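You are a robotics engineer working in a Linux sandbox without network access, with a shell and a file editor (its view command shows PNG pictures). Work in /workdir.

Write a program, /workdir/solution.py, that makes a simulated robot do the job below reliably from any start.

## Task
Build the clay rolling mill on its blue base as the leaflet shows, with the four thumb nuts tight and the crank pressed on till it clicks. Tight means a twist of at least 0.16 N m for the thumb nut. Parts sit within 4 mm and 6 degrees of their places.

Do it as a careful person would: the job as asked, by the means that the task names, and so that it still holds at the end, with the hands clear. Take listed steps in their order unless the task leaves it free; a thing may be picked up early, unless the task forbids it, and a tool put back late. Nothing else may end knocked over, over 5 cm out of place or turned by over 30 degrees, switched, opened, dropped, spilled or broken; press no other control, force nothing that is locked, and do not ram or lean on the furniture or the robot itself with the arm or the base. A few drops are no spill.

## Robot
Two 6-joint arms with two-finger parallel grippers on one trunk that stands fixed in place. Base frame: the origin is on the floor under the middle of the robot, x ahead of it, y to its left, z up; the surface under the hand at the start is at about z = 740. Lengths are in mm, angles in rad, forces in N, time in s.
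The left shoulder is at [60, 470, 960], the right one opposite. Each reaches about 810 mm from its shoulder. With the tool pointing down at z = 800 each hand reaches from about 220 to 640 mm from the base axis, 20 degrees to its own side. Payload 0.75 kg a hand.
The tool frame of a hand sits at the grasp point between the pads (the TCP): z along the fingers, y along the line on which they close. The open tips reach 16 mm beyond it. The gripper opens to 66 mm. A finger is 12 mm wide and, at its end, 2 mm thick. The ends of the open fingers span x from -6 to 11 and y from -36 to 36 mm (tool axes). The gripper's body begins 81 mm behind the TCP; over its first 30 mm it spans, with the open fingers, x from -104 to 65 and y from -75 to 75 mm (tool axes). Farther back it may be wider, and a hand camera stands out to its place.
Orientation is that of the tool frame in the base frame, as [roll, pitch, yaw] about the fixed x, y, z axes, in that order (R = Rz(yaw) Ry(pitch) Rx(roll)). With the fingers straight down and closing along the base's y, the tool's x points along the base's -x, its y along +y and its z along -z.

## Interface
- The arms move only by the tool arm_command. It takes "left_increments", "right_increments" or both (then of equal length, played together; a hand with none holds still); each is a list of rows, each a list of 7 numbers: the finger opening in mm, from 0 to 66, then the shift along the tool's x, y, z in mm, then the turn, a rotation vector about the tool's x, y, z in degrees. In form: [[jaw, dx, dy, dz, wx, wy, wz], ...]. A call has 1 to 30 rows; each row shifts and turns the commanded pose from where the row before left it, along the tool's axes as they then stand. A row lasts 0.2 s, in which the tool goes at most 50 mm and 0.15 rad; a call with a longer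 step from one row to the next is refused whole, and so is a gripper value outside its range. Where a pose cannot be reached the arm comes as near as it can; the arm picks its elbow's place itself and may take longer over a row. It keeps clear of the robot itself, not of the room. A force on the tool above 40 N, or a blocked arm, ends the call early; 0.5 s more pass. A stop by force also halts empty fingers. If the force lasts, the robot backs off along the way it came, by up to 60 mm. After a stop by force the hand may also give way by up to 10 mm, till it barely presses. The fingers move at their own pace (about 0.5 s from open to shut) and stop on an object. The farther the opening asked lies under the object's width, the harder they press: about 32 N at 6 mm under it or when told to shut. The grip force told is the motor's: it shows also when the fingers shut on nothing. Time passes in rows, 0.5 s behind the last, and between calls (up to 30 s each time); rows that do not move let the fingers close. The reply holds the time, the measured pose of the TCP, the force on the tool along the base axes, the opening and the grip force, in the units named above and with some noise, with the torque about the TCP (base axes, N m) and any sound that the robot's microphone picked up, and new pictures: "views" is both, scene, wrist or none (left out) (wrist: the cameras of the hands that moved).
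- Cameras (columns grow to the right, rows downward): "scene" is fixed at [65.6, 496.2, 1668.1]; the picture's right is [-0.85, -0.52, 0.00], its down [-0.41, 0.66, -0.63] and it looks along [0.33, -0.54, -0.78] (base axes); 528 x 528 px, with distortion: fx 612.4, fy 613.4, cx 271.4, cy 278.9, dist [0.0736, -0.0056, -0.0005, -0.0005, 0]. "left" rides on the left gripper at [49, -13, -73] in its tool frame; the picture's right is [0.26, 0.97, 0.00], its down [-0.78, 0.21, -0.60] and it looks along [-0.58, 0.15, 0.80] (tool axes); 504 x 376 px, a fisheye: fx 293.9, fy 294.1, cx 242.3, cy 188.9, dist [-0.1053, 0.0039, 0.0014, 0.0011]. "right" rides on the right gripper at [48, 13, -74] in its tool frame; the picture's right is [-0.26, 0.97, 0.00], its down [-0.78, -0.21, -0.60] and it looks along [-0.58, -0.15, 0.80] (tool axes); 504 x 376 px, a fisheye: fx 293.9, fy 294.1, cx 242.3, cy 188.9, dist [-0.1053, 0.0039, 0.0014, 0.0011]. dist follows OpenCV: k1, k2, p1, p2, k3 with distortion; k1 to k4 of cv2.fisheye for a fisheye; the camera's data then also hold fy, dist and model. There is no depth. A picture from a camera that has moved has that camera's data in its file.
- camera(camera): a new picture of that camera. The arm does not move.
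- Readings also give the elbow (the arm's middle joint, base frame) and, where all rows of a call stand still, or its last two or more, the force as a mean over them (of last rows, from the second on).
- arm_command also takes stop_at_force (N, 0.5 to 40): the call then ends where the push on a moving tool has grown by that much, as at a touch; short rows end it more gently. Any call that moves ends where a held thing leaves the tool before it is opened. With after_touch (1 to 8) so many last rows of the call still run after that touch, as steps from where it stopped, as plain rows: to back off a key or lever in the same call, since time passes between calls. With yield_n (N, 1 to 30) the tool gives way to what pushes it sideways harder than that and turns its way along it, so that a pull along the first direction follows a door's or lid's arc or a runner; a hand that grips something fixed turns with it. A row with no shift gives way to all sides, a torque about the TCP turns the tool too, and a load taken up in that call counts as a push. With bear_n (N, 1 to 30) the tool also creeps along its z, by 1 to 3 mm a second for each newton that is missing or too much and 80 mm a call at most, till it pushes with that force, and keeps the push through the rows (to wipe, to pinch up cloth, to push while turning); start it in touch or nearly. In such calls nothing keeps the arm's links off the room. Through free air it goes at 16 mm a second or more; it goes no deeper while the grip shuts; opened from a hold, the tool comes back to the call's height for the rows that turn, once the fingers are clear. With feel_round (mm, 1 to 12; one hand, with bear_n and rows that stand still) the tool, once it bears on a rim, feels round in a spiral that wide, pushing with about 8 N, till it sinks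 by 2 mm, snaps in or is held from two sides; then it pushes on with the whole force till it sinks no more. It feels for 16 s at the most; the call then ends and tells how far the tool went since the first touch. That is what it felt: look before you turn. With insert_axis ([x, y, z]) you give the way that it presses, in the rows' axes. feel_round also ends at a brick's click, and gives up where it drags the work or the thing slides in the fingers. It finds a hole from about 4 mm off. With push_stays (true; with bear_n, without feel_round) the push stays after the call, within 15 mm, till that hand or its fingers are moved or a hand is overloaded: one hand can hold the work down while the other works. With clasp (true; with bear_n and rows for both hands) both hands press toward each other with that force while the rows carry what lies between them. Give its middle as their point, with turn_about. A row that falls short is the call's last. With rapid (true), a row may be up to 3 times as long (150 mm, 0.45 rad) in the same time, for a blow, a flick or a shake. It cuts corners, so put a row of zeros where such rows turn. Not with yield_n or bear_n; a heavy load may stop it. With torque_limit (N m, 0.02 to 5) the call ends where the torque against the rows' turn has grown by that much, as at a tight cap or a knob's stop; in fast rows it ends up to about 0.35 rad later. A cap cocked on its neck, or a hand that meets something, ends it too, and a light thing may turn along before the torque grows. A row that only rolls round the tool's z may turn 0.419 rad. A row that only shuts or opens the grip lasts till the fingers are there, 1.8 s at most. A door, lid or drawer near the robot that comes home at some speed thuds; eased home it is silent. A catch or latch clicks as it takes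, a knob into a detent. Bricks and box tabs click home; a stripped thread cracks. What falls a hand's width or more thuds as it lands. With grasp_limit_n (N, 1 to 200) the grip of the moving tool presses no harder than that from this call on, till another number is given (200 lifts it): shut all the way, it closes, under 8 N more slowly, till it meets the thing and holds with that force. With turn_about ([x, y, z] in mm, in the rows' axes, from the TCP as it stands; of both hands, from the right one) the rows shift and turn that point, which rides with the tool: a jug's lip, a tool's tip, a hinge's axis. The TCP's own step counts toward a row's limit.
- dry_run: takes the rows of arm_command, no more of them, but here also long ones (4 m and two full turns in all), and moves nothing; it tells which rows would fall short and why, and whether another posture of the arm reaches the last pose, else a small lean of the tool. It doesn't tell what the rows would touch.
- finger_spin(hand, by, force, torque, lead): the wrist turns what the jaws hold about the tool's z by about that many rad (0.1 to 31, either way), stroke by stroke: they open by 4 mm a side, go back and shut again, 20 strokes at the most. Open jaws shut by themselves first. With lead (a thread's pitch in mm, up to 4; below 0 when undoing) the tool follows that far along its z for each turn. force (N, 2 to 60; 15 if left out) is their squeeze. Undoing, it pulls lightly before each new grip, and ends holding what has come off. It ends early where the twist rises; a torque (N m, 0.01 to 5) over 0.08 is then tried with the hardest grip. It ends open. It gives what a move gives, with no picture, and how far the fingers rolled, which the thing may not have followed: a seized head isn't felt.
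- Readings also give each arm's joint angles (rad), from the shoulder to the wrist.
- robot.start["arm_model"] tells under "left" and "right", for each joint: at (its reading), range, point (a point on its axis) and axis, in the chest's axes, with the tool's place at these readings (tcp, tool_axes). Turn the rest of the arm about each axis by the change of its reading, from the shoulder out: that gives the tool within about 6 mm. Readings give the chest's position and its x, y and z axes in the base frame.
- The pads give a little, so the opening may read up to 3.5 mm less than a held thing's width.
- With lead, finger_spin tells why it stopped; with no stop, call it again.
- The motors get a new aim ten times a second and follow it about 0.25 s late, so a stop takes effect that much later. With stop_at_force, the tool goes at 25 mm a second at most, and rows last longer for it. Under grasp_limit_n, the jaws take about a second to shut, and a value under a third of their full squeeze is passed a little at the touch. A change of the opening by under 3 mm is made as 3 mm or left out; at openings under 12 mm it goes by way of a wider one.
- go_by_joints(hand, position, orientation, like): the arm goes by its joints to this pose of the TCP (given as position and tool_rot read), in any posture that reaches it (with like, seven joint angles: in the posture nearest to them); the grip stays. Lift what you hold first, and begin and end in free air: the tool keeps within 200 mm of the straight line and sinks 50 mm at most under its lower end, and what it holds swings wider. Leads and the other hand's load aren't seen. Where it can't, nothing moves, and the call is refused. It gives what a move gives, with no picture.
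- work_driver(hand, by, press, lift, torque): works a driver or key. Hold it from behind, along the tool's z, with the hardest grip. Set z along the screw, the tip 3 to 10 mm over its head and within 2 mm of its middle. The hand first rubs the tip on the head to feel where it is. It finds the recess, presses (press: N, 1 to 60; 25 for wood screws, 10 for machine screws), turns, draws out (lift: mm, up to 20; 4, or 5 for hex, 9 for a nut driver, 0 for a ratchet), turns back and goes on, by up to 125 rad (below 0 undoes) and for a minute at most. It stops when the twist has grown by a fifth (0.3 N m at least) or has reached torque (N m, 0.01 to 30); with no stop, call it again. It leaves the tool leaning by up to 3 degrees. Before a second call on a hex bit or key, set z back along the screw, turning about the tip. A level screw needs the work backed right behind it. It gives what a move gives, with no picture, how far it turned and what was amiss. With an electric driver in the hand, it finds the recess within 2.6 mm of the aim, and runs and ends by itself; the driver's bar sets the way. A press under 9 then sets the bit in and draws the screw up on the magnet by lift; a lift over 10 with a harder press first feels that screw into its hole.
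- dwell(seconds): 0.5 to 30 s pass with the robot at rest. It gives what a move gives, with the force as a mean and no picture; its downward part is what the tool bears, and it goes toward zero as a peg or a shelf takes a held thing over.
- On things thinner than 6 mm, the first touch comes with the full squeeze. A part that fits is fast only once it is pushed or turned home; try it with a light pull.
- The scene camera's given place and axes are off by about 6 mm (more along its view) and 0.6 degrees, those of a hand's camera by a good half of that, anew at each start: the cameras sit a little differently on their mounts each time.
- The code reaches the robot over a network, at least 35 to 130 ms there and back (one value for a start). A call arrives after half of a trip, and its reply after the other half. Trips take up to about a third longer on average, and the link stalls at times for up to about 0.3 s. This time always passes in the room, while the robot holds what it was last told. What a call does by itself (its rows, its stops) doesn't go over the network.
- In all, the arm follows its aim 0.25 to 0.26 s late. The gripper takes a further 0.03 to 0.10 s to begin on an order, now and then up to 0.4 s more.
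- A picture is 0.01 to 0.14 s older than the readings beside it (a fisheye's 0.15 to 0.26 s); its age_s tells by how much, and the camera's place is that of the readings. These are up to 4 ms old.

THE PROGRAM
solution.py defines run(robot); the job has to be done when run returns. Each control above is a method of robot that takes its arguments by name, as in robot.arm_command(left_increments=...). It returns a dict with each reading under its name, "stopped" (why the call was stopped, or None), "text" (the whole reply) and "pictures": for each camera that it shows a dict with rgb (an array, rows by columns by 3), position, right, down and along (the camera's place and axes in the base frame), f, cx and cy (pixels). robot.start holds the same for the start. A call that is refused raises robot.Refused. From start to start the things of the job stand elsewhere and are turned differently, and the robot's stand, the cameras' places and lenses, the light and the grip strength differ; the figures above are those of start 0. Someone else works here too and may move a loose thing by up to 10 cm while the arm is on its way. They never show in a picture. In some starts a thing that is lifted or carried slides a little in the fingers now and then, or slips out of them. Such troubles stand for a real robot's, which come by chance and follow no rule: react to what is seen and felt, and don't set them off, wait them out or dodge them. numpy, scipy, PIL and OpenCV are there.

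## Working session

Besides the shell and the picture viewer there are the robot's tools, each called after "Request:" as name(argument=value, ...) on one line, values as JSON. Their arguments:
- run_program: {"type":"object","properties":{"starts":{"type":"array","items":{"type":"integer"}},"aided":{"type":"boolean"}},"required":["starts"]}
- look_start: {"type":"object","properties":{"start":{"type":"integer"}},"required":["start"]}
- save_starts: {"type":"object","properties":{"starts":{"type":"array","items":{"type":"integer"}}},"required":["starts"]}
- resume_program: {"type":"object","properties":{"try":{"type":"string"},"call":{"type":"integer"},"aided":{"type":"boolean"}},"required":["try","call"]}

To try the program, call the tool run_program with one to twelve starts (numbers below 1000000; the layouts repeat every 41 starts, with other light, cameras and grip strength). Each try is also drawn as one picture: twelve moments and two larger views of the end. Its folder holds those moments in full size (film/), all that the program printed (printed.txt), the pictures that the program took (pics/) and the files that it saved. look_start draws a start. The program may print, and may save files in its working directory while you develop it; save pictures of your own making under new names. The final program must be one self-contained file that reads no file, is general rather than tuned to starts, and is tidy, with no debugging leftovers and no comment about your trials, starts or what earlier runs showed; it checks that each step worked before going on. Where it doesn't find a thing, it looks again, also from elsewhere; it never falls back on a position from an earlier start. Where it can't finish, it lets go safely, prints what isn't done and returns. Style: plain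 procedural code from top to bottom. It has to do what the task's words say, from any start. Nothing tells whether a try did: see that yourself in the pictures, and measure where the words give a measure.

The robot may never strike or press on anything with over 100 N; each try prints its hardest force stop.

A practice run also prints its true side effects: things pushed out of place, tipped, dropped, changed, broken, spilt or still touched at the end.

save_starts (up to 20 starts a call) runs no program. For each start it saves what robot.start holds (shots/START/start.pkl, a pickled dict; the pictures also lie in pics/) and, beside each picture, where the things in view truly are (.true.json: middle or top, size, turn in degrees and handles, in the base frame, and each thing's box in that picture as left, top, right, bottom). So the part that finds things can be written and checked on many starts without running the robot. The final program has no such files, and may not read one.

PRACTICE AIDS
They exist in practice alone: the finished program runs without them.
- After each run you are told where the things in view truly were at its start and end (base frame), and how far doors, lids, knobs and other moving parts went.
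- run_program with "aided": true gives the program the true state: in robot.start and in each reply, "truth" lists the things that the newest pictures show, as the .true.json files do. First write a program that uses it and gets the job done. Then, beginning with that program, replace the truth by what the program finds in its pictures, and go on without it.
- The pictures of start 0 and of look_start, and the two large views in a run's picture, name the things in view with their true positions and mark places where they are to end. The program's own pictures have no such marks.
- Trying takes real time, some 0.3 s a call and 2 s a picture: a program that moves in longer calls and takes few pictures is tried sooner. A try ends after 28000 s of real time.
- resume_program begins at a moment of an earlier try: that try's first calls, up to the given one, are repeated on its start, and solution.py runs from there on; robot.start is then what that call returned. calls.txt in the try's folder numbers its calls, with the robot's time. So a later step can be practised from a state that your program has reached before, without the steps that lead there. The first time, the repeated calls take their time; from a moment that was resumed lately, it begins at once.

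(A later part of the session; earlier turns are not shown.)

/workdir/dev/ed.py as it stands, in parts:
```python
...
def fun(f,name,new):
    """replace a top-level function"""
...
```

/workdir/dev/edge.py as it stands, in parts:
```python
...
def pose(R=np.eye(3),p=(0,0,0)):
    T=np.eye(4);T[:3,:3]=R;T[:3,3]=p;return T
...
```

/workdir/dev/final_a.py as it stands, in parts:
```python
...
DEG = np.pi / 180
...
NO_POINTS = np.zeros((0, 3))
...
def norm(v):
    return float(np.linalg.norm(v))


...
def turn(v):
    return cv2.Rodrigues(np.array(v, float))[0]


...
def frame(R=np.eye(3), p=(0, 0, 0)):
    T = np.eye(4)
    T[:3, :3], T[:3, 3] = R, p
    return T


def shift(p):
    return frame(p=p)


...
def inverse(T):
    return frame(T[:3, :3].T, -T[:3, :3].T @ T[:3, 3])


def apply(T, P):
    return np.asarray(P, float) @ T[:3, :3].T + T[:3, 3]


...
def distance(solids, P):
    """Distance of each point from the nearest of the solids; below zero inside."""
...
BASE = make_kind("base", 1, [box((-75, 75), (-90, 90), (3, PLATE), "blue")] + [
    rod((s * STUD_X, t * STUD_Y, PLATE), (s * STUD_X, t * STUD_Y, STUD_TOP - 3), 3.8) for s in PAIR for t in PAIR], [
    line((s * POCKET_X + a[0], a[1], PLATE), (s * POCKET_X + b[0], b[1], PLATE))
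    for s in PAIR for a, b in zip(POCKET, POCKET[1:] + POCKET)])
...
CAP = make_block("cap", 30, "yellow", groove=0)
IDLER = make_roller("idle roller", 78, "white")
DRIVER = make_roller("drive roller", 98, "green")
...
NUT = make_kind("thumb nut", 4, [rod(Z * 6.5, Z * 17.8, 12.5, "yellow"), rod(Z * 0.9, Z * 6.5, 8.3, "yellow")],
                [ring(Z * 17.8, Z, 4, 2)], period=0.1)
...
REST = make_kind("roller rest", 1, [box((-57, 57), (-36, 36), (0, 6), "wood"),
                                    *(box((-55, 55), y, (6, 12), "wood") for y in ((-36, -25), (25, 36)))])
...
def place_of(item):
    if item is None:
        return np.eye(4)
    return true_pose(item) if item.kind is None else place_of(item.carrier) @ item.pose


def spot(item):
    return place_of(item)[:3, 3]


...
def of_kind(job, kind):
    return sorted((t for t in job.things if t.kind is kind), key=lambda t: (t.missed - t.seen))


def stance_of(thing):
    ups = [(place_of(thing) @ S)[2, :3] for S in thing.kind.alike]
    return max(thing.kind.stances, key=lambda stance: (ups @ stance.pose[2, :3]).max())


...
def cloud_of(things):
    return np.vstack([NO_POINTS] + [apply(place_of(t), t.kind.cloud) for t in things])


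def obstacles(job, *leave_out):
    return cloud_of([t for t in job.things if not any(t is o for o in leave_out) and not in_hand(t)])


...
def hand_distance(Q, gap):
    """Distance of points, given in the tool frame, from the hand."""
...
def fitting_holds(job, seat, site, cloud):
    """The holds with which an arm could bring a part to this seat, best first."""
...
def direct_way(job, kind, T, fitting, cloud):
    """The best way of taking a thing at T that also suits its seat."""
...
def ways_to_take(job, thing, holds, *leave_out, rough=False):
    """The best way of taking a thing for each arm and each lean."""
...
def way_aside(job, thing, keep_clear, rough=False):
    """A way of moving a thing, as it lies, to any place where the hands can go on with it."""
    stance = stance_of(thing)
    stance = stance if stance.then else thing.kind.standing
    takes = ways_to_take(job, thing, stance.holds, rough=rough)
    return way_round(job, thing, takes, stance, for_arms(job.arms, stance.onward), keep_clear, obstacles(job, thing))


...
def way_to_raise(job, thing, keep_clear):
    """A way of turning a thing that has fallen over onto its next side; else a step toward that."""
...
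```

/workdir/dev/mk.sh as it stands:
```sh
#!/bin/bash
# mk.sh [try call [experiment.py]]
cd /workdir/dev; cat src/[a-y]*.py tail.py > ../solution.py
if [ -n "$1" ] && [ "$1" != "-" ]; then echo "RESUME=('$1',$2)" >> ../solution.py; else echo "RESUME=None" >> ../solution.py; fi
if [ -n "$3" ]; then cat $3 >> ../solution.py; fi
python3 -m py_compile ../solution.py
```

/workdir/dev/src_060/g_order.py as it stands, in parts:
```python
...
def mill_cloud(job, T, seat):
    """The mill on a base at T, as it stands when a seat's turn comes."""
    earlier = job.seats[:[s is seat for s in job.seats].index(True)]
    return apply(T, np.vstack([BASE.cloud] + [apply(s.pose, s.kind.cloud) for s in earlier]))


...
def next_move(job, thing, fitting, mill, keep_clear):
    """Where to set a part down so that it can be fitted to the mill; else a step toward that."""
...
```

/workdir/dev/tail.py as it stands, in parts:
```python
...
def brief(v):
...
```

View /workdir/dev/m.jpg

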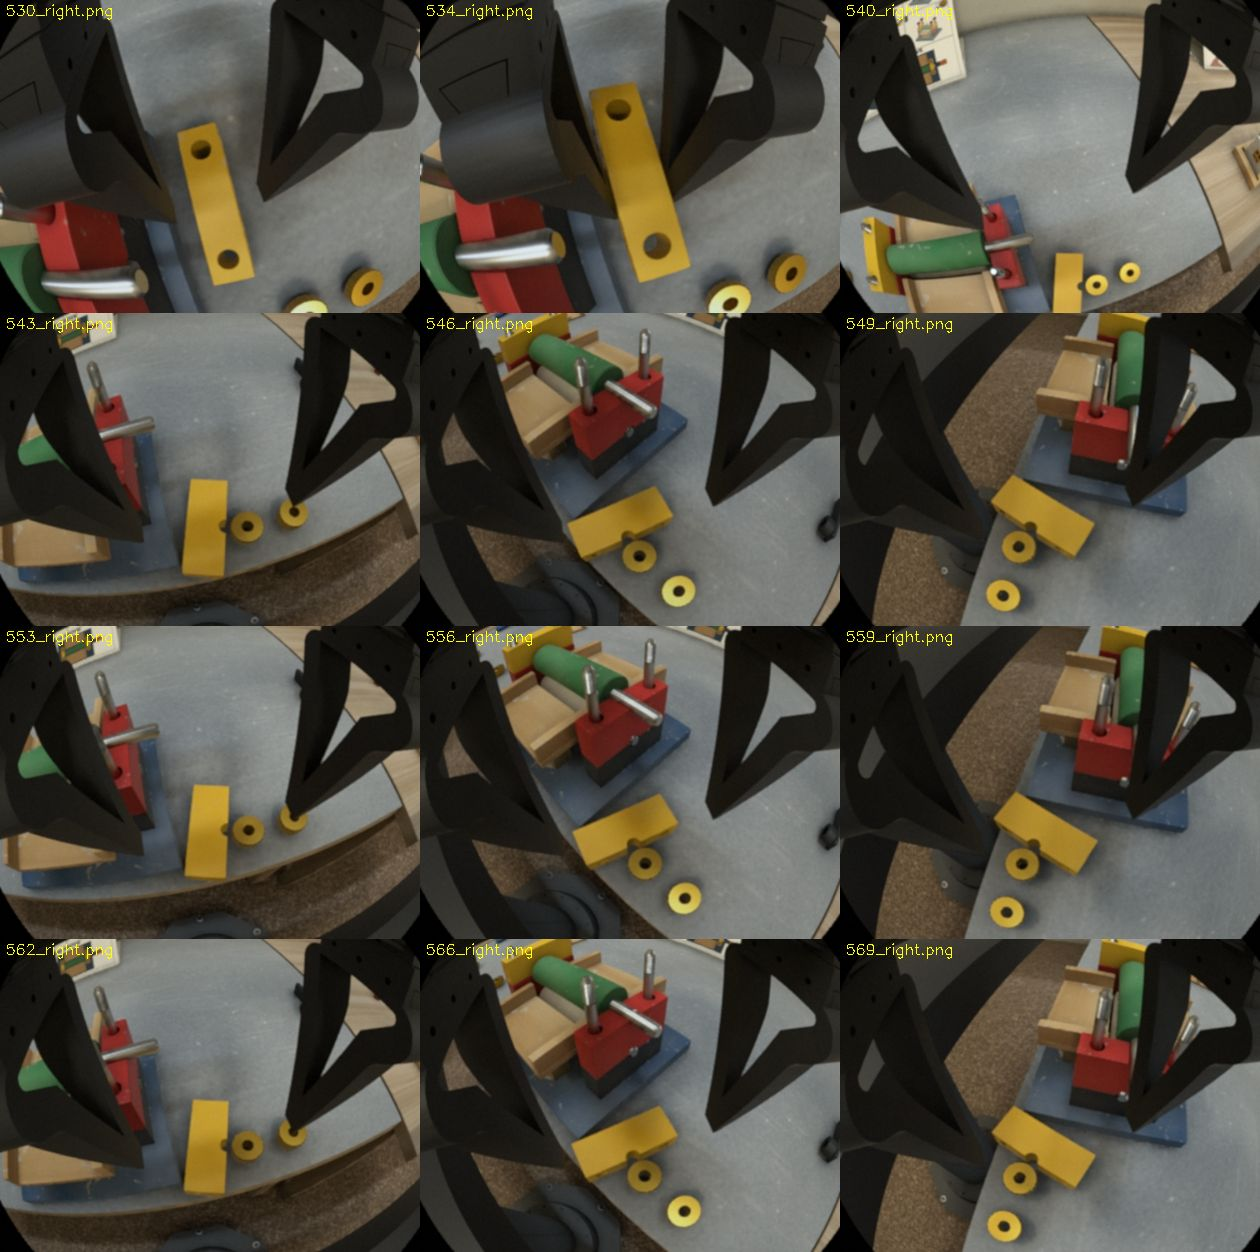

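```bash
cd /workdir && cat dev/src/f_plan.py
```

```text
# ---------------------------------------------------------------- planning grips and paths

EASY_REACH, FULL_REACH = 530.0, 594.0
JOINT_MARGIN = np.array([0.3, 0.022, 0.07, 0.13, 0.17, 0.05])
HAND = [box((-28, 28), (-77, 77), (-125, -81)), box((-32, 32), (-32, 32), (-235, -125)),
        box((-106, -28), (-25, 25), (-140, -87)), box((28, 66), (-26, 26), (-100, -70)),
        box((-28, -8), (-35, 35), (-81, -72)), box((8, 28), (-35, 35), (-81, -72))]
HAND_CORNERS = np.vstack([list(product(*zip(s.a, s.b))) for s in HAND])
# Fingers that come in askew turn a part into line as they close. These are such tilts and turns, each with its cost.
STRAIGHT = [(0, 0, 0)]
ROUGH = sorted((abs(a) / 5 + abs(b) / 4, a * DEG, b * DEG)
               for a, b in product((0, 12, -12, 24, -24), (0, 22, -22, 42, -42)))
ASKEW = [tilt for tilt in ROUGH if abs(tilt[2]) < 30 * DEG]


def make_holds(points, width, leans, closes_along_x=False, tilts=STRAIGHT):
    """Ways to hold a thing, as tool frames in its own frame, with the lean about the closing line."""
    base = pointing((0, 0, 0), 90.0 * closes_along_x)
    return [Record(tool=shift(p) @ base @ spin(-Y * lean * DEG), width=width, lean=lean, tilts=tilts,
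                   cost=cost + abs(lean) / 20 + (lean / 35) ** 2) for p, cost in points for lean in leans]


def equip_kinds():
    """Gives each kind its holds, and the turns that leave it alike."""
    leans, half_turn = (0, 10, -10, 20, -20, 30, -30, 40, -40, 50), [np.eye(4), spin(Z * np.pi)]
    for kind in KINDS:
        kind.alike = half_turn
    for kind in (BEARING, SPACER, CAP):
        top = kind.solids[0].b[2]
        points = [((x, 0, top + up), abs(x) / 8 + abs(up + 4) / 12)
                  for x, up in ((0, -4), (0, 1), (-15, -2), (15, -2), (-30, -2))]
        kind.holds = make_holds(points, 20, leans, tilts=ASKEW)
    for kind in (IDLER, DRIVER):
        points = [((0, 0, 8), 0), ((0, 0, 12), 1), ((0, -14, 11), 1.5), ((0, 14, 11), 1.5)]
        kind.holds = make_holds(points, 32, leans, True)
        kind.holds += [Record(**{**vars(h), "tool": spin(Z * np.pi) @ h.tool}) for h in kind.holds]
        kind.alike = [spin(Y * a * DEG) for a in (0, 12, -12, 24, -24)]
    IDLER.alike = IDLER.alike + [spin(Z * np.pi) @ S for S in IDLER.alike]
    BOARD.holds = make_holds([((0, y, 65.5), abs(y) / 20) for y in (0, -25, 25)], 52, leans, True)
    BOARD.holds += make_holds([((0, s * 48.2, 70), 2.5) for s in PAIR], 52, leans, True)
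    BOARD.holds += make_holds([((x, s * 48.2, 74), 3 + abs(x) / 8) for s in PAIR for x in (0, -17, 17)], 7.7, leans)
    NUT.holds = make_holds([((0, 0, 20.5), 0)], 25, (0,))
    for lean in (10, 20, 30, 38, 46, 53):
        NUT.holds += make_holds([(apply(pointing(Z * 12, 0, lean), (-3.5, 0, -9 - lean / 20)), 0)], 25, (lean,))
    for lean in (48, 50, 52):
        NUT.holds += make_holds([(apply(pointing(Z * 14.5, 0, lean), (-3.5, 0, -15)), 4)], 25, (lean,))
    NUT.alike = [spin(Z * a * DEG) for a in range(0, 360, 15)]
    CRANK.holds = []
    for lean, side in product((-30, -20, -10, 0, 10), PAIR):
        tip = pointing((21 + 0.12 * lean, -20, 2), 90 - 90 * side, side * lean)
        CRANK.holds += [Record(tool=tip @ shift((-3.8, 0, -17)), width=7.5, lean=lean, tilts=STRAIGHT,
                               cost=2 - 2 * side + (lean + 30) / 7)]
    CRANK.alike = [np.eye(4)]


def hand_corners(T, gap):
    return apply(T, np.vstack([[(x, s * (gap / 2 + 2), 17) for x in (-2, 9) for s in PAIR], HAND_CORNERS]))


def over_table(corners):
    return min(corners[:4, 2].min() - TABLE + 2, corners[4:, 2].min() - TABLE - 8)


def off_trunk(corners):
    """The robot keeps its fingers, palm and wrist farther off the low part of its trunk."""
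    return min(corners[:, 0].min() - 150, (corners[:20, ::2] - (172, 925)).max(1).min())


def add_stance(kind, turned, then, pinches):
    """Adds a way of lying toppled, turned by these degrees, with the stance that follows on the way up.

    A pinch is a point for the pads' middle, the bearing toward which the fingers lean, and the width there.
    """
    def suits(stance, hold):
        lying = shift(Z * TABLE) @ stance.pose
        return max(over_table(hand_corners(lying @ S @ hold.tool, hold.width)) for S in kind.alike) > 2

    T = spin(np.multiply(turned, DEG))
    stance = Record(pose=shift(-Z * apply(T, kind.cloud)[:, 2].min()) @ T, period=2 * np.pi, then=then, holds=[])
    for (p, bearing, width), lean in product(pinches, (1, -1, 20, -20, 30, -30, 40, -40, 50, -50, 60, -60)):
        p = apply(stance.pose, p)
        tool = pointing(p, bearing + 180 * (lean < 0), lean) @ shift((-3.5, 0, -9))
        face = max(np.vstack([T[:3, :3].T, -T[:3, :3].T]), key=lambda n: n @ tool[:3, 1])
        tool = spin(np.cross(tool[:3, 1], face), p) @ tool
        tool[2, 3] += max(0, 2.5 - hand_corners(tool, width)[:4, 2].min())
        hold = Record(tool=inverse(stance.pose) @ tool, width=width, lean=lean, tilts=STRAIGHT, cost=abs(lean) / 40)
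        stance.holds += [hold] * bool(suits(stance, hold))
    stance.onward = [hold for hold in stance.holds if hold.width == pinches[0][2] and suits(then, hold)]
    kind.stances.append(stance)
    return stance


def equip_stances():
    """Gives each kind the ways in which it can lie, first the one in which it is laid out."""
    for kind in KINDS[1:]:
        kind.stances = [Record(pose=shift(Z * z), period=kind.period, then=None, holds=kind.holds, onward=kind.holds)
                        for z in ((kind.lies, 16) if kind in (IDLER, DRIVER) else (kind.lies,))]
        kind.standing = kind.stances[-1]
    for kind in (BEARING, SPACER, CAP):
        top = kind.solids[0].b[2]
        end = add_stance(kind, (0, 90, 0), kind.standing, [((-24, 0, top - 9), 180, 20), ((-24, 0, top / 2), 90, top)])
        add_stance(kind, (90, 0, 0), end, [((-14, 2, top / 2), 0, top), ((14, 2, top / 2), 180, top)])
        if kind is not SPACER:
            add_stance(kind, (180, 0, 0), end, [((-24, 0, 9), 0, 20)])
    add_stance(BOARD, (0, 71.4, 0), BOARD.standing,
               [*(((-15, s * 48.2, 65.5), 180, 7.7) for s in PAIR), *(((-16, s * 47, 59.5), 90, 21) for s in PAIR)])
    end = add_stance(BOARD, (65.3, 0, 0), BOARD.standing,
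                     [((0, 48.2, 60), 90, 52), ((0, 20, 55), 90, 52), ((0, 47, 59.5), 0, 21)])
    add_stance(BOARD, (180, 0, 0), end, [((0, 18, 14), 90, 19)])
    side = add_stance(NUT, (0, 90, 0), NUT.standing, [(Z * 12, 180, 25), (Z * 9, 90, 17)])
    add_stance(NUT, (0, 53, 0), NUT.standing, [(Z * 12, 180, 25)])
    add_stance(NUT, (0, 180, 0), side, [(Z * 12, 180, 25)])


equip_kinds()
equip_stances()


def strain(arm, T, grace=0.0):
    """How awkward a pose is for an arm; infinite where it cannot get there, or has twice failed to."""
    far = reach(arm, T)
    failed = sum(norm((S - T)[:3, 3]) < 75 and apart(S, T)[1] < 14 for S in arm.setbacks)
    if far > FULL_REACH + 2 * grace or failed > 1:
        return np.inf
    q = joints_of(arm, T)
    if far > FULL_REACH - 12 or q[1] > JOINT_HIGH[1] - 0.08:
        q = joints_for(arm, T)
    room = (np.minimum(q - JOINT_LOW, JOINT_HIGH - q) - JOINT_MARGIN).min()
    if room < 0:
        return np.inf
    return (max(0, far - EASY_REACH) / 28) ** 2 + max(0, 1 - room / 0.3) * 2 + abs(q[5]) / 4 + 4 * failed


def cloud_of(things):
    return np.vstack([NO_POINTS] + [apply(place_of(t), t.kind.cloud) for t in things])


def obstacles(job, *leave_out):
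    return cloud_of([t for t in job.things if not any(t is o for o in leave_out) and not in_hand(t)])


def in_hand(thing):
    return thing.carrier is not None and thing.carrier.kind is None


def hand_distance(Q, gap):
    """Distance of points, given in the tool frame, from the hand."""
    x, y, back = Q[:, 0] - 3, np.abs(Q[:, 1]) - gap / 2, 17 - Q[:, 2]
    width = np.maximum(-x - np.minimum(5 + 0.36 * back, 31), x - np.minimum(6.5 + 0.27 * back, 24))
    out = np.c_[0.95 * width, np.maximum(-y, 0.92 * (y - np.minimum(2.2 + 0.43 * back, 26))), np.abs(back - 49) - 49]
    finger = np.linalg.norm(np.maximum(out, 0), axis=1) + np.minimum(out.max(1), 0)
    return np.minimum(finger, distance(HAND, Q))


def clearance(job, T, gap, cloud, load=None):
    """How far the hand at T, and the thing that it holds, keep from table, trunk, leaflet and the points."""
    corners = hand_corners(T, gap)
    low, high = corners.min(0) - 30, corners.max(0) + 30
    room = min(over_table(corners), off_trunk(corners))
    facing = corners[np.abs(corners[:, 1] - job.leaflet[1]) < 230]
    if len(facing):
        room = min(room, (job.leaflet[0] + 0.3 * (facing[:, 2] - TABLE) - facing[:, 0]).min())
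    near = cloud[((cloud > low) & (cloud < high)).all(1)]
    if len(near):
        room = min(room, hand_distance(apply(inverse(T), near), gap).min())
    if load is not None:
        carried = T @ load.pose
        near = cloud[np.linalg.norm(cloud - apply(carried, load.kind.middle), axis=1) < load.kind.radius + 30]
        room = min(room, apply(carried, load.kind.cloud)[:, 2].min() - TABLE,
                   distance(load.kind.solids, apply(inverse(carried), near)).min(initial=30))
    return room


def crowding(room):
    return np.inf if room < 1.0 else 2 * max(0, 1 - room / 5) ** 2


def backed(T, by):
    return T @ shift(-Z * by)


def way_to_take(job, arm, kind, T, hold, cloud, rough=False):
    """The best tool pose for taking a thing at T with this hold."""
    best = Record(cost=np.inf)
    for extra, sideways, round_about in ROUGH if rough else hold.tilts:
        if extra >= best.cost:
            break
        tilt = sideways * np.cross(hold.tool[:3, 1], T[2, :3]) + round_about * T[2, :3]
        tools = [(spin(tilt, apply(S @ hold.tool, 10 * Z)) @ S @ hold.tool, S) for S in kind.alike]
        options = [(strain(arm, T @ tool) + extra + norm(S[:2, 2]), tool, S) for tool, S in tools]
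        for cost, tool, S in sorted(options, key=lambda o: o[0]):
            for rank, spare in enumerate((17, 28, 38) if extra else (14, 9)):
                if cost + rank < best.cost and joints_of(arm, backed(T @ tool, 65))[2] < JOINT_HIGH[2] - 0.03:
                    jaw = min(66, hold.width + spare)
                    room = min(clearance(job, backed(T @ tool, by), jaw, cloud) for by in (0, 20, 45, 65))
                    total = cost + rank + crowding(room)
                    if total < best.cost:
                        best = Record(cost=total, arm=arm, hold=hold, jaw=jaw, tool=tool, held=inverse(S @ hold.tool))
    return best


def way_to_put(job, arm, goals, tool, width, cloud, drops=(0,), rise=25, grace=0.0):
    """The best of the goal poses for a thing that is held with the tool at `tool` in its frame."""
    best = Record(cost=np.inf)
    options = [(strain(arm, shift(Z * rise) @ T @ tool, grace) + extra, T) for T, extra in goals]
    for cost, T in sorted(options, key=lambda o: o[0]):
        for drop in drops:
            if cost + drop / 8 < best.cost:
                room = grace + min(clearance(job, shift(Z * up) @ T @ tool, width + 4, cloud)
                                   for up in (drop, drop + rise / 2))
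                if cost + drop / 8 + crowding(room) < best.cost:
                    best = Record(cost=cost + drop / 8 + crowding(room), goal=T, drop=drop)
    return best


def alike_goals(kind, T):
    return [(T @ S, norm(S[:2, 2])) for S in kind.alike]


def way_to_fit(job, arm, seat, site, tool, width, cloud, grace=0.0):
    """The best way of bringing a held thing to its seat on a mill at `site`."""
    kind, T = seat.kind, site @ seat.pose
    lean = np.arccos(min(1, -tool[2, 2])) / DEG
    if kind is NUT and lean > 5 or kind is BOARD and width < 20:
        return Record(cost=np.inf)
    if kind is CRANK:
        # With its arm raised and the fingers leaning toward the gap between the nuts, there is most room for them.
        raised = (11.5 if tool[0, 0] < 0 else 15) * DEG - np.arctan2(tool[0, 2], -tool[2, 2])
        goals = [(shift(-8 * T[:3, 1]) @ T @ spin(-Y * raised), 0)]
        way = way_to_put(job, arm, goals, tool, width, cloud, grace=grace + 4, rise=0)
        return Record(cost=way.cost, goal=T @ spin(-Y * raised), drop=0)
    drops = (0, 4, 8, 12, 15) if kind in (BEARING, SPACER, CAP) else (0,)
    rise = 20 if kind is NUT else 0.6 * (TABLE + STUD_TOP - T[2, 3])
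    return way_to_put(job, arm, alike_goals(kind, T), tool, width, cloud, drops, rise, grace)


def fitting_holds(job, seat, site, cloud):
    """The holds with which an arm could bring a part to this seat, best first."""
    ways = [(hold.cost + way_to_fit(job, arm, seat, site, hold.tool, hold.width, cloud).cost, arm, hold)
            for arm in job.arms for hold in seat.kind.holds if abs(hold.lean) <= (20 if seat.entry > 20 else 30)]
    if min(w[0] for w in ways) == np.inf:
        raise Trouble(f"no hand reaches the place of the {seat.kind.name}")
    return sorted((w for w in ways if w[0] < np.inf), key=lambda w: w[0])


def direct_way(job, kind, T, fitting, cloud):
    """The best way of taking a thing at T that also suits its seat."""
    best = Record(cost=np.inf)
    cloud = np.vstack([cloud, apply(T, kind.cloud)])
    for cost, arm, hold in fitting:
        if cost < best.cost:
            way = way_to_take(job, arm, kind, T, hold, cloud)
            way.cost += cost
            best = way if way.cost < best.cost else best
    return best


def find_bounds(job):
    """The table's near edge and the foot of the leaflet, from the map of the bare table."""
    rows = np.unique(GRID[:, 0])
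    strips = [(GRID[:, 0] == row) & (np.abs(GRID[:, 1] - spot(job.base)[1]) < 170) for row in rows]
    bare = np.array([job.bare[strip].sum() / max(1, job.watched[strip].sum()) for strip in strips]) > 0.6
    behind = rows[~bare & (rows > spot(job.base)[0] + 130)]
    job.edge = rows[bare].min() - 5
    job.leaflet = behind.min(initial=rows[-1]) - 5, spot(job.base)[1]


def bare_table(job):
    """A map of how far each place is from anything but the bare table."""
    bare = (job.bare >= 1) & (job.bare >= 0.6 * job.watched)
    bare = cv2.morphologyEx(np.pad(bare.reshape(65, -1), 1).astype(np.uint8), cv2.MORPH_CLOSE, np.ones((3, 3)))
    bare[[0, -1]], bare[:, [0, -1]] = 0, 0
    return 10 * cv2.distanceTransform(bare, cv2.DIST_L2, 5)[1:-1, 1:-1].ravel() - 5


def grid_index(P):
    cell = np.clip(np.round((P[:, :2] - GRID[0, :2]) / 10).astype(int), 0, (64, 120))
    return cell[:, 0] * 121 + cell[:, 1]


def free_table(job, cloud):
    """A map of how far each place is from all these points and from the edges of the bare table."""
    free = np.ones(len(GRID), np.uint8)
    free[grid_index(cloud)] = 0
    return np.minimum(10 * cv2.distanceTransform(free.reshape(65, -1), cv2.DIST_L2, 5).ravel() - 5, bare_table(job))


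def ways_to_take(job, thing, holds, *leave_out, rough=False):
    """The best way of taking a thing for each arm and each lean."""
    cloud, T = obstacles(job, *leave_out), place_of(thing)
    ways = [way_to_take(job, arm, thing.kind, T, hold, cloud, rough) for arm in job.arms for hold in holds]
    best = {}
    for way in sorted((w for w in ways if w.cost < np.inf), key=lambda w: w.cost + w.hold.cost):
        best.setdefault((way.arm.name, way.hold.lean), way)
    return list(best.values())


def way_round(job, thing, takes, stance, onward, keep_clear, later):
    """One of the takes, and a free place for the thing in this stance where an onward hold takes it among `later`."""
    kind, cloud = thing.kind, obstacles(job, thing)
    free, options = free_table(job, np.vstack([cloud, keep_clear])), []
    places = (free > 22) & (np.round(GRID[:, :2] / 10) % 2 == 0).all(1) & (np.abs(GRID[:, 1]) < 470)
    for p, yaw in product(GRID[places] if takes else (), np.arange(0, stance.period, 30 * DEG)):
        T = frame(turn(Z * yaw), p) @ stance.pose
        room = free[grid_index(apply(T, kind.cloud[::9]))].min()
        second = min(c + least_strain(arm, kind, T, hold) for c, arm, hold in onward[:4]) if room >= 14 else np.inf
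        if second < np.inf:
            extra = 3 * max(0, 1 - room / 35) + norm(p - spot(thing)) / 300
            options += [(w.cost + w.hold.cost + least_strain(w.arm, kind, T, w.hold) + second + extra, extra, w, T)
                        for w in takes[:8]]
    best = Record(cost=np.inf)
    for bound, extra, way, T in sorted(options, key=lambda o: o[0])[:400]:
        if bound >= best.cost - 0.5:
            break
        put = way_to_put(job, way.arm, alike_goals(kind, T), way.hold.tool, way.hold.width + 6, cloud)
        if put.cost < np.inf:
            cost = way.cost + way.hold.cost + put.cost + extra + direct_way(job, kind, T, onward[:6], later).cost
            best = Record(cost=cost, thing=thing, take=way, goal=put.goal) if cost < best.cost else best
    return best


def least_strain(arm, kind, T, hold):
    if norm(T[:3, 3] - arm.shoulder) > FULL_REACH + 60 + 3 * abs(hold.lean):
        return np.inf
    return min(strain(arm, T @ S @ hold.tool) for S in kind.alike[::1 + (kind is NUT)])


def within_reach(arm, T, limit=FULL_REACH):
    wrist = T[:3, 3] - arm.links[2] * T[:3, 2] - arm.shoulder
    allowed = np.sqrt(max(0, limit ** 2 - wrist[2] ** 2))
    return shift(-unit(wrist * [1, 1, 0]) * max(0, norm(wrist[:2]) - allowed)) @ T


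def column(arm, T, heights):
    """Joint readings at these heights over T: plumb above it as far as the arm reaches."""
    limit = max(FULL_REACH, reach(arm, T))
    return joints_along(arm, [T] + [within_reach(arm, shift(Z * (z - T[2, 3])) @ T, limit) for z in heights])[1:]


def path_to(job, arm, T):
    """A joint path to T that rises as far as needed to pass over everything. A load is kept as low as that allows."""
    def room(q):
        return clearance(job, true_pose(arm, q), arm.jaw, cloud, arm.held)

    here, cloud, last = true_pose(arm), obstacles(job), joints_for(arm, T)
    mm, angle, direct = apart(here, T)[0], np.abs(last - arm.joints).max(), straight(arm, here, T)
    if angle < 0.5 and mm < 120 and min(map(room, direct)) > min(12, room(arm.joints) - 0.5, room(last) - 0.5):
        return direct
    floor = (max if arm.held is None else min)(here[2, 3], T[2, 3])
    heights, count = np.arange(floor, max(floor, 1000) + 15, 15), int(max(mm / 12, angle / 0.06)) + 2
    levels = np.linspace(column(arm, here, heights), column(arm, T, heights), count, axis=1)
    needed = np.array([next((k + 1 for k in reversed(range(len(heights) - 1)) if room(levels[k, j]) < 15), 0)
                       for j in range(count)])
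    needed[[0, -1]] = np.maximum(needed[[0, -1]], (np.array([here[2, 3], T[2, 3]]) - floor) // 15)
    steps = np.arange(count)
    chosen = (needed - 2 * np.maximum(0, np.abs(steps - steps[:, None]) - 2)).max(1).clip(0, len(heights) - 1)
    up, down = (column(arm, end, np.linspace(end[2, 3], heights[chosen[k]], 12)) for end, k in ((here, 0), (T, -1)))
    return up + list(levels[chosen, steps]) + down[::-1]
```

```bash
cd /workdir && grep -n "^def \|^[A-Z_]* *=" dev/src/d_kit.py | cut -c1-140; sed -n '/^def make_hold/,$p' dev/src/d_kit.py | head -190
```

```text
5:def box(x, y, z, colour=None):
10:def rod(a, b, r, colour=None):
14:def across(n):
19:def line(a, b, gap=3.0):
26:def ring(centre, n, r, gap=3.0):
32:def edges_of(solid):
39:def skin_of(solid, gap=5.0):
50:def distance(solids, P):
63:def make_kind(name, count, solids, marks=(), lies=0.0, period=np.pi):
79:PAIR = (-1, 1)
82:def make_block(name, height, colour, groove=None):
95:def make_roller(name, journal, colour):
100:POCKET = [(-10.6, -30.7), (10.6, -30.7), (10.6, 30.7), (-10.6, 30.7)]
101:BASE = make_kind("base", 1, [box((-75, 75), (-90, 90), (3, PLATE), "blue")] + [
105:BEARING = make_block("bearing block", 30, "black", groove=30)
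106:SPACER = make_block("spacer", 37, "red")
107:CAP = make_block("cap", 30, "yellow", groove=0)
108:IDLER = make_roller("idle roller", 78, "white")
109:DRIVER = make_roller("drive roller", 98, "green")
111:LONG_END = Record(edges=np.zeros((0, 6)), solids=[rod(Y * -83, Y * -96, 4.8)])
112:BOARD = make_kind("feed board", 2, [
115:NUT = make_kind("thumb nut", 4, [rod(Z * 6.5, Z * 17.8, 12.5, "yellow"), rod(Z * 0.9, Z * 6.5, 8.3, "yellow")],
117:CRANK = make_kind("crank", 1, [
120:KINDS = [BASE, BOARD, DRIVER, IDLER, SPACER, CAP, CRANK, BEARING, NUT]
122:REST = make_kind("roller rest", 1, [box((-57, 57), (-36, 36), (0, 6), "wood"),
126:FINGER = [np.array([(9.5, -0.5, 17.5), (-2, -0.5, 17.5), (9.5, 2.5, 17.5), (-28, 6, -56), (-28, 24, -56),
```

```bash
cd /workdir && ls dev | tr '\n' ' '; ls -d runs/*start65* runs/*start24*; sed -n '120,200p' dev/tail.py | cut -c1-200; grep -l "ck_" dev/q*.py | tail -2 | xargs head -20
```

```text
c1.py c_move_old.py calib.py calib2.py calib3.py cam.py dev_e4.py dims.py dims2.py e1.py e2.py e3.py e4.py e5.py e6.py e7.py e8.py ed.py edge.py exp_crank.py exp_sync.py final_a.py fing.pkl fing.py fric.pkl fric.py g1.py g2.pkl g2.py g3.py g4.py g5.py g6.py grip.py jb.py jb2.py kin.pkl kin.py kin2.py lay.py lib0.py m.jpg mk.sh model.pkl models.py mont.py off.py p.sh plot.py q1.py q10.py q11.py q12.py q13.py q2.py q20.py q21.py q22.py q23.py q24.py q25.py q26.py q3.py q4.py q5.py q6.py q7.py q8.py q9.py q9b.py r1.py r2.py r3.py r4.py r5.py rb.py rec.pkl s1.py s2.py s3.py s4.py src src_036 src_037 src_041 src_043 src_049 src_053b src_055 src_060 st1.py sum.sh sv.py t1.py t2.py t3.py t4.py t5.py t6.py t7.py t8.py t9.py tail.py tints.pkl views.pkl views2.pkl views3.pkl x1.py x10.py x2.py x3.py x4.py x5.py x6.py x7.py x8.py x9.py x_stop.py x_trunk.py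 runs/042_start24
runs/043_start24
runs/054_start65
runs/055_start65
runs/058_start65
    traced('look', after=after_look, quiet=True); traced('settle', after=after_settle, quiet=True); traced('feed', after=after_lower, quiet=True); traced('grip', after=after_grip, quiet=True)
_run, _begin, _survey = run, begin, survey
def run(robot):
    global begin, survey
    DEV.out = open('out.txt', 'w'); DEV.robot = Spy(robot); DEV.trace = []; dev_wrap()
    try:
        if RESUME:
            job = Up(open(f'/workdir/runs/{RESUME[0]}/ck_{RESUME[1]}.pkl', 'rb')).load(); DEV.calls = RESUME[1]
            for k, v in dict(route=None, last_place={}, clicked=False, fallen=None).items(): vars(job).setdefault(k, v)
            if 'left_position' in robot.start: note_reply(job, robot.start)
            for s_, n_ in zip(job.seats, make_seats()):
                for k in ('pose', 'entry', 'out'): setattr(s_, k, getattr(n_, k))
            for a_ in job.arms: vars(a_).setdefault('setbacks', []); vars(a_).setdefault('sent', a_.command)
            for t_ in job.things:
                for k, v in dict(strayed=False, doubtful=False, shown=0.0, votes=vars(t_).get('long_end', 0.0)).items(): vars(t_).setdefault(k, v)
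            for s_ in job.seats: vars(s_).setdefault('done', s_.part is not None); vars(s_).setdefault('doubtful', False)
            DEV.job = job
            begin, survey = (lambda r: job), (lambda j: True)
            if 'experiment' in globals(): return experiment(job)
        elif 'experiment' in globals():
            job = begin(DEV.robot); DEV.job = job; survey(job); return experiment(job)
        _run(DEV.robot)
    except Exception:
        say(traceback.format_exc()); print('CRASH', traceback.format_exc()[-600:])
    finally:
        say('END', f'clock {DEV.clock:.0f} real {time.time()-DEV.t0:.0f}'); pickle.dump(DEV.trace, open('trace.pkl', 'wb'))
==> dev/q8.py <==
import pickle,sys,numpy as np,glob
sys.path.insert(0,'/workdir');from solution import *
np.set_printoptions(suppress=True,linewidth=200,precision=1)
DEV.robot=None
for run in sys.argv[1:]:
    tr=pickle.load(open(f'/workdir/runs/{run}/trace.pkl','rb'))
    job=Up(open(sorted(glob.glob(f'/workdir/runs/{run}/ck_*.pkl'))[0],'rb')).load()
    for k,h in enumerate(('left','right')):
        arm=job.arms[k];L=[];stops=0
        for c,n,kw,r in tr:
            if h+'_increments' in r['rows'] and r['cmd']:
                stops+=bool(r['stopped'])
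                if r['rows'][h+'_increments']>9 and not r['stopped'] and r[h+'_position'][2]>880:
                    take_readings(arm,r);way=r['cmd'][k][1]
                    L.append(np.r_[c,stops,((joints_of(arm,r['cmd'][k][0])-arm.joints-DROOP-PLAY*way)/DEG)])
        L=np.array(L)
        for part in np.array_split(L,3): print(run,h[0],int(part[0,0]),int(part[-1,0]),'stops',int(part[-1,1]),np.median(part[:,2:],0))

==> dev/q9b.py <==
from off import *
import os
exec(open('q9.py').read().split('ims=[]')[0].split('import os')[1])
for d in sorted(glob.glob('/workdir/runs/035*')+glob.glob('/workdir/runs/028*')):
    job=ck(d+'/ck_39.pkl');tr=pickle.load(open(d+'/trace.pkl','rb'))
    for arm in job.arms:
        P=load(d,arm.name)
        r=[t[3] for t in tr if t[2].get('views')=='wrist'][0 if arm.name=='left' else 9]
        take_readings(arm,r);pic=dict(P[1]);t0=time.time()
        given=inverse(arm.read)@frame(np.array([pic["right"], pic["down"], pic["along"]]).T, pic["position"])
        M=find_mount(arm,P[2:]+[pic])
        print(d[-8:],arm.name[0],'old',to_step(inverse(given)@arm.mount)[:3],'new',to_step(inverse(given)@M)/[1,1,1,DEG,DEG,DEG],round(time.time()-t0,1))
```

```bash
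cd /workdir && dev/mk.sh && cat dev/off.py | head -20; grep -n "fill_seat seat:cap" -B1 runs/058_start65/out.txt runs/055_start65/out.txt runs/054_start65/out.txt | cut -c1-140 | head; ls runs/054_start65 | grep ck_ | tr '\n' ' '
```

```text
import glob,pickle,sys,time,json
exec(''.join(open(f).read() for f in sorted(glob.glob('/workdir/dev/src/[a-y]*.py'))))
np.set_printoptions(suppress=True,linewidth=170,precision=2)
NAMES={'rolling mill base':BASE,'bearing block':BEARING,'spacer block':SPACER,'cap block':CAP,'idle roller':IDLER,'drive roller':DRIVER,'feed board':BOARD,'thumb nut':NUT,'hand crank':CRANK,'roller rest':REST}
def tpose(t):
    k=NAMES[t['name']];c=np.array(t['centre']);y=t['yaw']*DEG
    if k in(IDLER,DRIVER): return frame(turn(Z*(y+np.pi)),c)@shift([0,10*(k is DRIVER),0])
    if k is CRANK: return frame(turn(Z*y),c)@shift([-22.5,27,0])
    return frame(turn(Z*(y+np.pi/2)),[c[0],c[1],740])
def alltruth(log):
    T={}
    for r in log:
        tr=r.get('truth',[]);tr=tr['things'] if isinstance(tr,dict) else tr
        for t in tr:
            if t['name'] in NAMES: T[(t['name'],round(t['centre'][0]/4),round(t['centre'][1]/4))]=t
    return [(NAMES[t['name']],tpose(t)) for t in T.values()]
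def newjob(start):
    job=Record(arms=[make_arm(start,h) for h in('left','right')],things=[],count=0,doubt=np.diag(np.tile(ARM_SPREAD,2)**2),looks=0,robot=None,leaflet=(700,0),edge=195,seats=make_seats(),fallen=None,last_place={},base=None,watched=np.zeros(len(GRID)),bare=np.zeros(len(GRID)))
    for a in job.arms: a.mount=find_mount(a,[start['pictures'][a.name]])
    return job
runs/055_start65/out.txt-306-[ 474] CHECKPOINT fill_seat clock 888 real 1108
runs/055_start65/out.txt:307:[ 474] fill_seat seat:cap[ 0.  66.2 83. ]
--
runs/055_start65/out.txt-327-[ 496] CHECKPOINT fill_seat clock 924 real 1128
runs/055_start65/out.txt:328:[ 496] fill_seat seat:cap[  0.  -66.2  83. ]
--
runs/054_start65/out.txt-284-[ 440] CHECKPOINT fill_seat clock 792 real 837
runs/054_start65/out.txt:285:[ 440] fill_seat seat:cap[ 0.  66.2 83. ]
--
runs/054_start65/out.txt-305-[ 471] CHECKPOINT fill_seat clock 834 real 859
ck_1024.pkl ck_1038.pkl ck_1062.pkl ck_1078.pkl ck_1095.pkl ck_110.pkl ck_1189.pkl ck_1203.pkl ck_1210.pkl ck_142.pkl ck_157.pkl ck_179.pkl ck_190.pkl ck_207.pkl ck_218.pkl ck_221.pkl ck_245.pkl ck_262.pkl ck_278.pkl ck_302.pkl ck_316.pkl ck_338.pkl ck_352.pkl ck_375.pkl ck_392.pkl ck_41.pkl ck_414.pkl ck_426.pkl ck_440.pkl ck_451.pkl ck_471.pkl ck_482.pkl ck_496.pkl ck_511.pkl ck_528.pkl ck_615.pkl ck_62.pkl ck_627.pkl ck_630.pkl ck_642.pkl ck_664.pkl ck_683.pkl ck_702.pkl ck_726.pkl ck_750.pkl ck_771.pkl ck_774.pkl ck_798.pkl ck_810.pkl ck_824.pkl ck_90.pkl ck_911.pkl ck_923.pkl ck_937.pkl 
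```

```bash
cd /workdir && cat > dev/q27.py <<'E'
import pickle,sys,numpy as np,glob,time
sys.path.insert(0,'/workdir');from solution import *
np.set_printoptions(suppress=True,linewidth=200,precision=1)
DEV.robot=None
def scene():
    job=Up(open('/workdir/runs/055_start65/ck_496.pkl','rb')).load()
    for a in job.arms: vars(a).setdefault('setbacks',[])
    job.base.pose=frame(turn(Z*2*DEG),(337.5,43,740))
    cap=[t for t in of_kind(job,CAP) if t.carrier is None][0]
    st=CAP.stances[2]
    T=frame(turn(Z*164*DEG),(0,0,740))@st.pose
    m=apply(T,CAP.middle); T=shift(np.r_[np.array([290,-75])-m[:2],0])@T
    cap.pose=T; cap.strayed=True
    nuts=sorted([t for t in of_kind(job,NUT)],key=lambda t:spot(t)[1])
    nuts[1].pose=shift((281,-106,740));nuts[0].pose=shift((281,-147,740))
    return job,cap,nuts
if __name__=='__main__':
    job,cap,nuts=scene()
    print(job.edge,[brief(t) for t in job.things if t.carrier is None]); print(cap.pose.round(2))
    st=stance_of(cap);print(len(st.holds),len(st.onward))
    for lo in ([],[nuts[1]],nuts[:2],[job.base]):
        print('leave',[brief(t) for t in lo],[brief(w) for w in ways_to_take(job,cap,st.holds,*lo)],'rough',[brief(w) for w in ways_to_take(job,cap,st.holds,*lo,rough=True)])
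    for n in nuts[:2]:
        print(brief(n),[brief(w) for w in ways_to_take(job,n,NUT.holds)]); t0=time.time(); w=way_aside(job,n,NO_POINTS);print(brief(w) if w.cost<np.inf else None,time.time()-t0)
    w=way_to_raise(job,cap,NO_POINTS);print(brief(w) if w.cost<np.inf else None)
E
python3 dev/q27.py
```

```text
255.0 ['base#92@[338.  43. 740.]', 'thumb nut#98@[ 281. -106.  740.]', 'thumb nut#99@[ 281. -147.  740.]', 'thumb nut#106@[303. 511. 740.]', 'cap#128@[286. -90. 750.]up[0. 1. 0.]v0.0', 'crank#136@[ 437. -240.  752.]', 'roller rest#185@[482. 366. 740.]up[0. 0. 1.]v0.0', 'thumb nut#207@[376. 354. 753.]up[-1.   0.3  0. ]v0.0']
[[ -1.   -0.    0.3 285.7]
 [  0.3  -0.    1.  -89.8]
 [  0.    1.    0.  750. ]
 [  0.    0.    0.    1. ]]
18 10
leave [] [] rough []
leave ['thumb nut#98@[ 281. -106.  740.]'] [] rough ['way(right c7.8 lean50 at[-18.6  10.5  15. ] jaw58.0)', 'way(right c13.0 lean-30 at[-21.5   8.2  15. ] jaw66)', 'way(right c12.9 lean-40 at[-22.5   6.8  15. ] jaw66)', 'way(right c13.4 lean30 at[-15.5  11.7  15. ] jaw66)', 'way(right c13.4 lean40 at[-17.1  11.3  15. ] jaw66)']
leave ['thumb nut#99@[ 281. -147.  740.]', 'thumb nut#98@[ 281. -106.  740.]'] [] rough ['way(right c7.8 lean50 at[-18.6  10.5  15. ] jaw58.0)', 'way(right c13.0 lean-30 at[-21.5   8.2  15. ] jaw66)', 'way(right c12.9 lean-40 at[-22.5   6.8  15. ] jaw66)', 'way(right c13.4 lean30 at[-15.5  11.7  15. ] jaw66)', 'way(right c13.4 lean40 at[-17.1  11.3  15. ] jaw66)']
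leave ['base#92@[338.  43. 740.]'] [] rough []
thumb nut#99@[ 281. -147.  740.] ['way(right c0.0 lean0 at[ 0.   0.  20.5] jaw39)', 'way(right c0.3 lean10 at[ 1.8  0.  22. ] jaw39)', 'way(right c0.5 lean20 at[-0.1  0.  22.6] jaw39)', 'way(right c0.5 lean30 at[-2.2  0.  22.8] jaw39)', 'way(right c0.6 lean38 at[-4.   0.  22.7] jaw39)', 'way(left c1.8 lean30 at[-2.2  0.  22.8] jaw39)', 'way(right c0.6 lean46 at[-5.7  0.  22.4] jaw39)', 'way(right c0.9 lean53 at[-7.2  0.  21.8] jaw39)', 'way(left c5.7 lean20 at[-0.1  0.  22.6] jaw39)', 'way(right c0.6 lean48 at[-8.8  0.  27.1] jaw39)', 'way(right c0.6 lean50 at[-9.2  0.  26.8] jaw39)', 'way(right c0.6 lean52 at[-9.7  0.  26.5] jaw39)']
move(thumb nut#99@[ 281. -147.  740.] c0.2 to [ 300. -180.  740.]) 4.042149543762207
thumb nut#98@[ 281. -106.  740.] ['way(right c0.8 lean0 at[ 0.   0.  20.5] jaw39)', 'way(right c1.1 lean10 at[ 1.8  0.  22. ] jaw39)', 'way(right c1.6 lean20 at[-0.1  0.  22.6] jaw39)', 'way(right c1.9 lean30 at[-2.2  0.  22.8] jaw39)', 'way(right c1.3 lean38 at[-4.   0.  22.7] jaw39)', 'way(right c0.9 lean46 at[-5.7  0.  22.4] jaw39)', 'way(right c2.2 lean53 at[-7.2  0.  21.8] jaw39)', 'way(right c1.1 lean48 at[-8.8  0.  27.1] jaw39)', 'way(right c1.0 lean50 at[-9.2  0.  26.8] jaw39)', 'way(right c1.2 lean52 at[-9.7  0.  26.5] jaw39)']
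move(thumb nut#98@[ 281. -106.  740.] c1.1 to [ 340. -160.  740.]) 6.464366912841797
None
```

```bash
cd /workdir/dev && cat > /tmp/e1.py <<'E'
from ed import *
fun('src/g_order.py','way_to_free','''def ways_to_make_room(job, thing, keep_clear, rough):
    """Ways of moving aside the neighbours that keep the hands from a thing. First those that do so alone."""
    neighbours = [t for t in sorted(job.things, key=lambda t: norm(spot(t) - spot(thing)))[1:5]
                  if t.carrier is None and t.kind not in (BASE, REST, IDLER, DRIVER)]
    for group in [[t] for t in neighbours] + [neighbours] * (len(neighbours) > 1):
        for freed in ways_to_take(job, thing, stance_of(thing).holds, *group, rough=rough)[:1]:
            tool = place_of(thing) @ freed.tool
            hand = apply(tool, np.array(list(product((-20, 20, 60), range(-70, 71, 20), range(-150, 20, 10)))))
            other = min(group, key=lambda t: hand_distance(apply(inverse(tool), cloud_of([t])), freed.jaw).min())
            yield way_aside(job, other, np.vstack([keep_clear, hand]))


def way_to_free(job, thing, keep_clear):
    """A way of making room round a thing; else of moving it, taken askew; else of making room for that."""
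    for way in ways_to_make_room(job, thing, keep_clear, rough=False):
        if way.cost < np.inf:
            return way
    askew = way_aside(job, thing, keep_clear, rough=True)
    ways = ways_to_make_room(job, thing, keep_clear, rough=True) if askew.cost == np.inf else []
    return next((way for way in ways if way.cost < np.inf), askew)
''')
E
PYTHONPATH=. python3 /tmp/e1.py && ./mk.sh; cd /workdir; dev/mk.sh; cat > dev/q28.py <<'E'
from q27 import *
job,cap,nuts=scene()
seat=[s for s in job.seats if s.kind is CAP][1]
for k in range(6):
    t0=time.time();site,cloud=place_of(job.base),obstacles(job,cap)
    fitting=fitting_holds(job,seat,site,cloud)
    way=direct_way(job,CAP,place_of(cap),[] if stance_of(cap).then else fitting,cloud)
    if way.cost<np.inf: print('direct',brief(way));break
    way=next_move(job,cap,fitting,mill_cloud(job,site,seat),NO_POINTS)
    if way.cost==np.inf: print('none',time.time()-t0);break
    print(brief(way),brief(way.take),round(time.time()-t0,1));way.thing.pose=way.goal
E
cd dev && python3 q28.py
```

```text
move(thumb nut#98@[ 281. -106.  740.] c1.3 to [ 300. -240.  740.]) way(right c0.8 lean0 at[ 0.   0.  20.5] jaw39) 45.5
move(cap#128@[286. -90. 750.]up[0. 1. 0.]v0.0 c10.7 to [ 340. -140.  750.]) way(right c7.8 lean50 at[-18.6  10.5  15. ] jaw58.0) 24.4
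move(cap#128@[ 340. -140.  750.]up[0. 1. 0.]v0.0 c3.1 to [ 420. -120.  779.]) way(right c0.3 lean-20 at[-20.4   9.3  15. ] jaw44.0) 13.2
move(cap#128@[ 420. -120.  779.]up[-1.  0.  0.]v0.0 c2.5 to [ 420. -120.  740.]) way(right c0.3 lean-40 at[-28.6   0.   29.5] jaw34) 1.4
direct way(right c2.0 lean0 at[ 0.  0. 31.] jaw34)
```

```bash
cd /workdir/dev && grep -n "def ways_to_make_room" -A24 src/g_order.py | head -30; cat > q29.py <<'E'
from q27 import *
seed=int(sys.argv[1]);rng=np.random.default_rng(seed);t00=time.time()
while time.time()-t00<500:
    job,cap,nuts=scene()
    seat=[s for s in job.seats if s.kind is CAP][1]
    si=rng.choice([0,1,2,2,2,3]);st=CAP.stances[si]
    for _ in range(1000):
        p=np.array([rng.uniform(275,480),rng.uniform(-130,210),740]);yaw=rng.uniform(0,360)
        cap.pose=frame(turn(Z*yaw*DEG),p)@st.pose
        P=apply(cap.pose,CAP.cloud)
        d=distance(BASE.solids,apply(inverse(job.base.pose),P)).min()
        O=obstacles(job,cap)
        if 0<d<14 and distance(CAP.solids,apply(inverse(cap.pose),O)).min()>0.5 and apply(cap.pose,CAP.middle)[0]>270: break
    t0=time.time();site,cloud=place_of(job.base),obstacles(job,cap)
    fitting=fitting_holds(job,seat,site,cloud)
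    way=direct_way(job,CAP,place_of(cap),[] if stance_of(cap).then else fitting,cloud)
    res='direct'
    if way.cost==np.inf:
        way=next_move(job,cap,fitting,mill_cloud(job,site,seat),NO_POINTS);res='move' if way.cost<np.inf else 'NONE'
    print(res,'stance',si,apply(cap.pose,CAP.middle).round(),round(yaw),'gap',round(d),round(time.time()-t0),flush=True)
E
(OMP_NUM_THREADS=1 python3 q29.py 1 > /tmp/mc1.txt &  OMP_NUM_THREADS=1 python3 q29.py 2 > /tmp/mc2.txt; wait); cat /tmp/mc1.txt /tmp/mc2.txt | awk '{print $1,$3}' | sort | uniq -c; grep -h NONE /tmp/mc1.txt /tmp/mc2.txt
```

```text
118:def ways_to_make_room(job, thing, keep_clear, rough):
119-    """Ways of moving aside the neighbours that keep the hands from a thing. First those that do so alone."""
120-    neighbours = [t for t in sorted(job.things, key=lambda t: norm(spot(t) - spot(thing)))[1:5]
121-                  if t.carrier is None and t.kind not in (BASE, REST, IDLER, DRIVER)]
122-    for group in [[t] for t in neighbours] + [neighbours] * (len(neighbours) > 1):
123-        for freed in ways_to_take(job, thing, stance_of(thing).holds, *group, rough=rough)[:1]:
124-            tool = place_of(thing) @ freed.tool
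125-            hand = apply(tool, np.array(list(product((-20, 20, 60), range(-70, 71, 20), range(-150, 20, 10)))))
126-            other = min(group, key=lambda t: hand_distance(apply(inverse(tool), cloud_of([t])), freed.jaw).min())
127-            yield way_aside(job, other, np.vstack([keep_clear, hand]))
128-
129-
130-def way_to_free(job, thing, keep_clear):
131-    """A way of making room round a thing; else of moving it, taken askew; else of making room for that."""
132-    for way in ways_to_make_room(job, thing, keep_clear, rough=False):
133-        if way.cost < np.inf:
134-            return way
135-    askew = way_aside(job, thing, keep_clear, rough=True)
136-    ways = ways_to_make_room(job, thing, keep_clear, rough=True) if askew.cost == np.inf else []
137-    return next((way for way in ways if way.cost < np.inf), askew)
138-
139-
140-def way_to_raise(job, thing, keep_clear):
141-    """A way of turning a thing that has fallen over onto its next side; else a step toward that."""
142-    stance = stance_of(thing)
      3 NONE 2
     13 direct 0
      6 move 1
     38 move 2
     11 move 3
NONE stance 2 [443.  60. 750.] 119 gap 1 14
NONE stance 2 [439.  57. 750.] 100 gap 7 14
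NONE stance 2 [305. -71. 750.] 1 gap 7 91
```

```bash
cd /workdir && dev/mk.sh && tail -3 solution.py | cut -c1-100 && grep -n "^RESUME" solution.py
```

```text
    finally:
        say('END', f'clock {DEV.clock:.0f} real {time.time()-DEV.t0:.0f}'); pickle.dump(DEV.trace, o
RESUME=None
2639:RESUME=None
```

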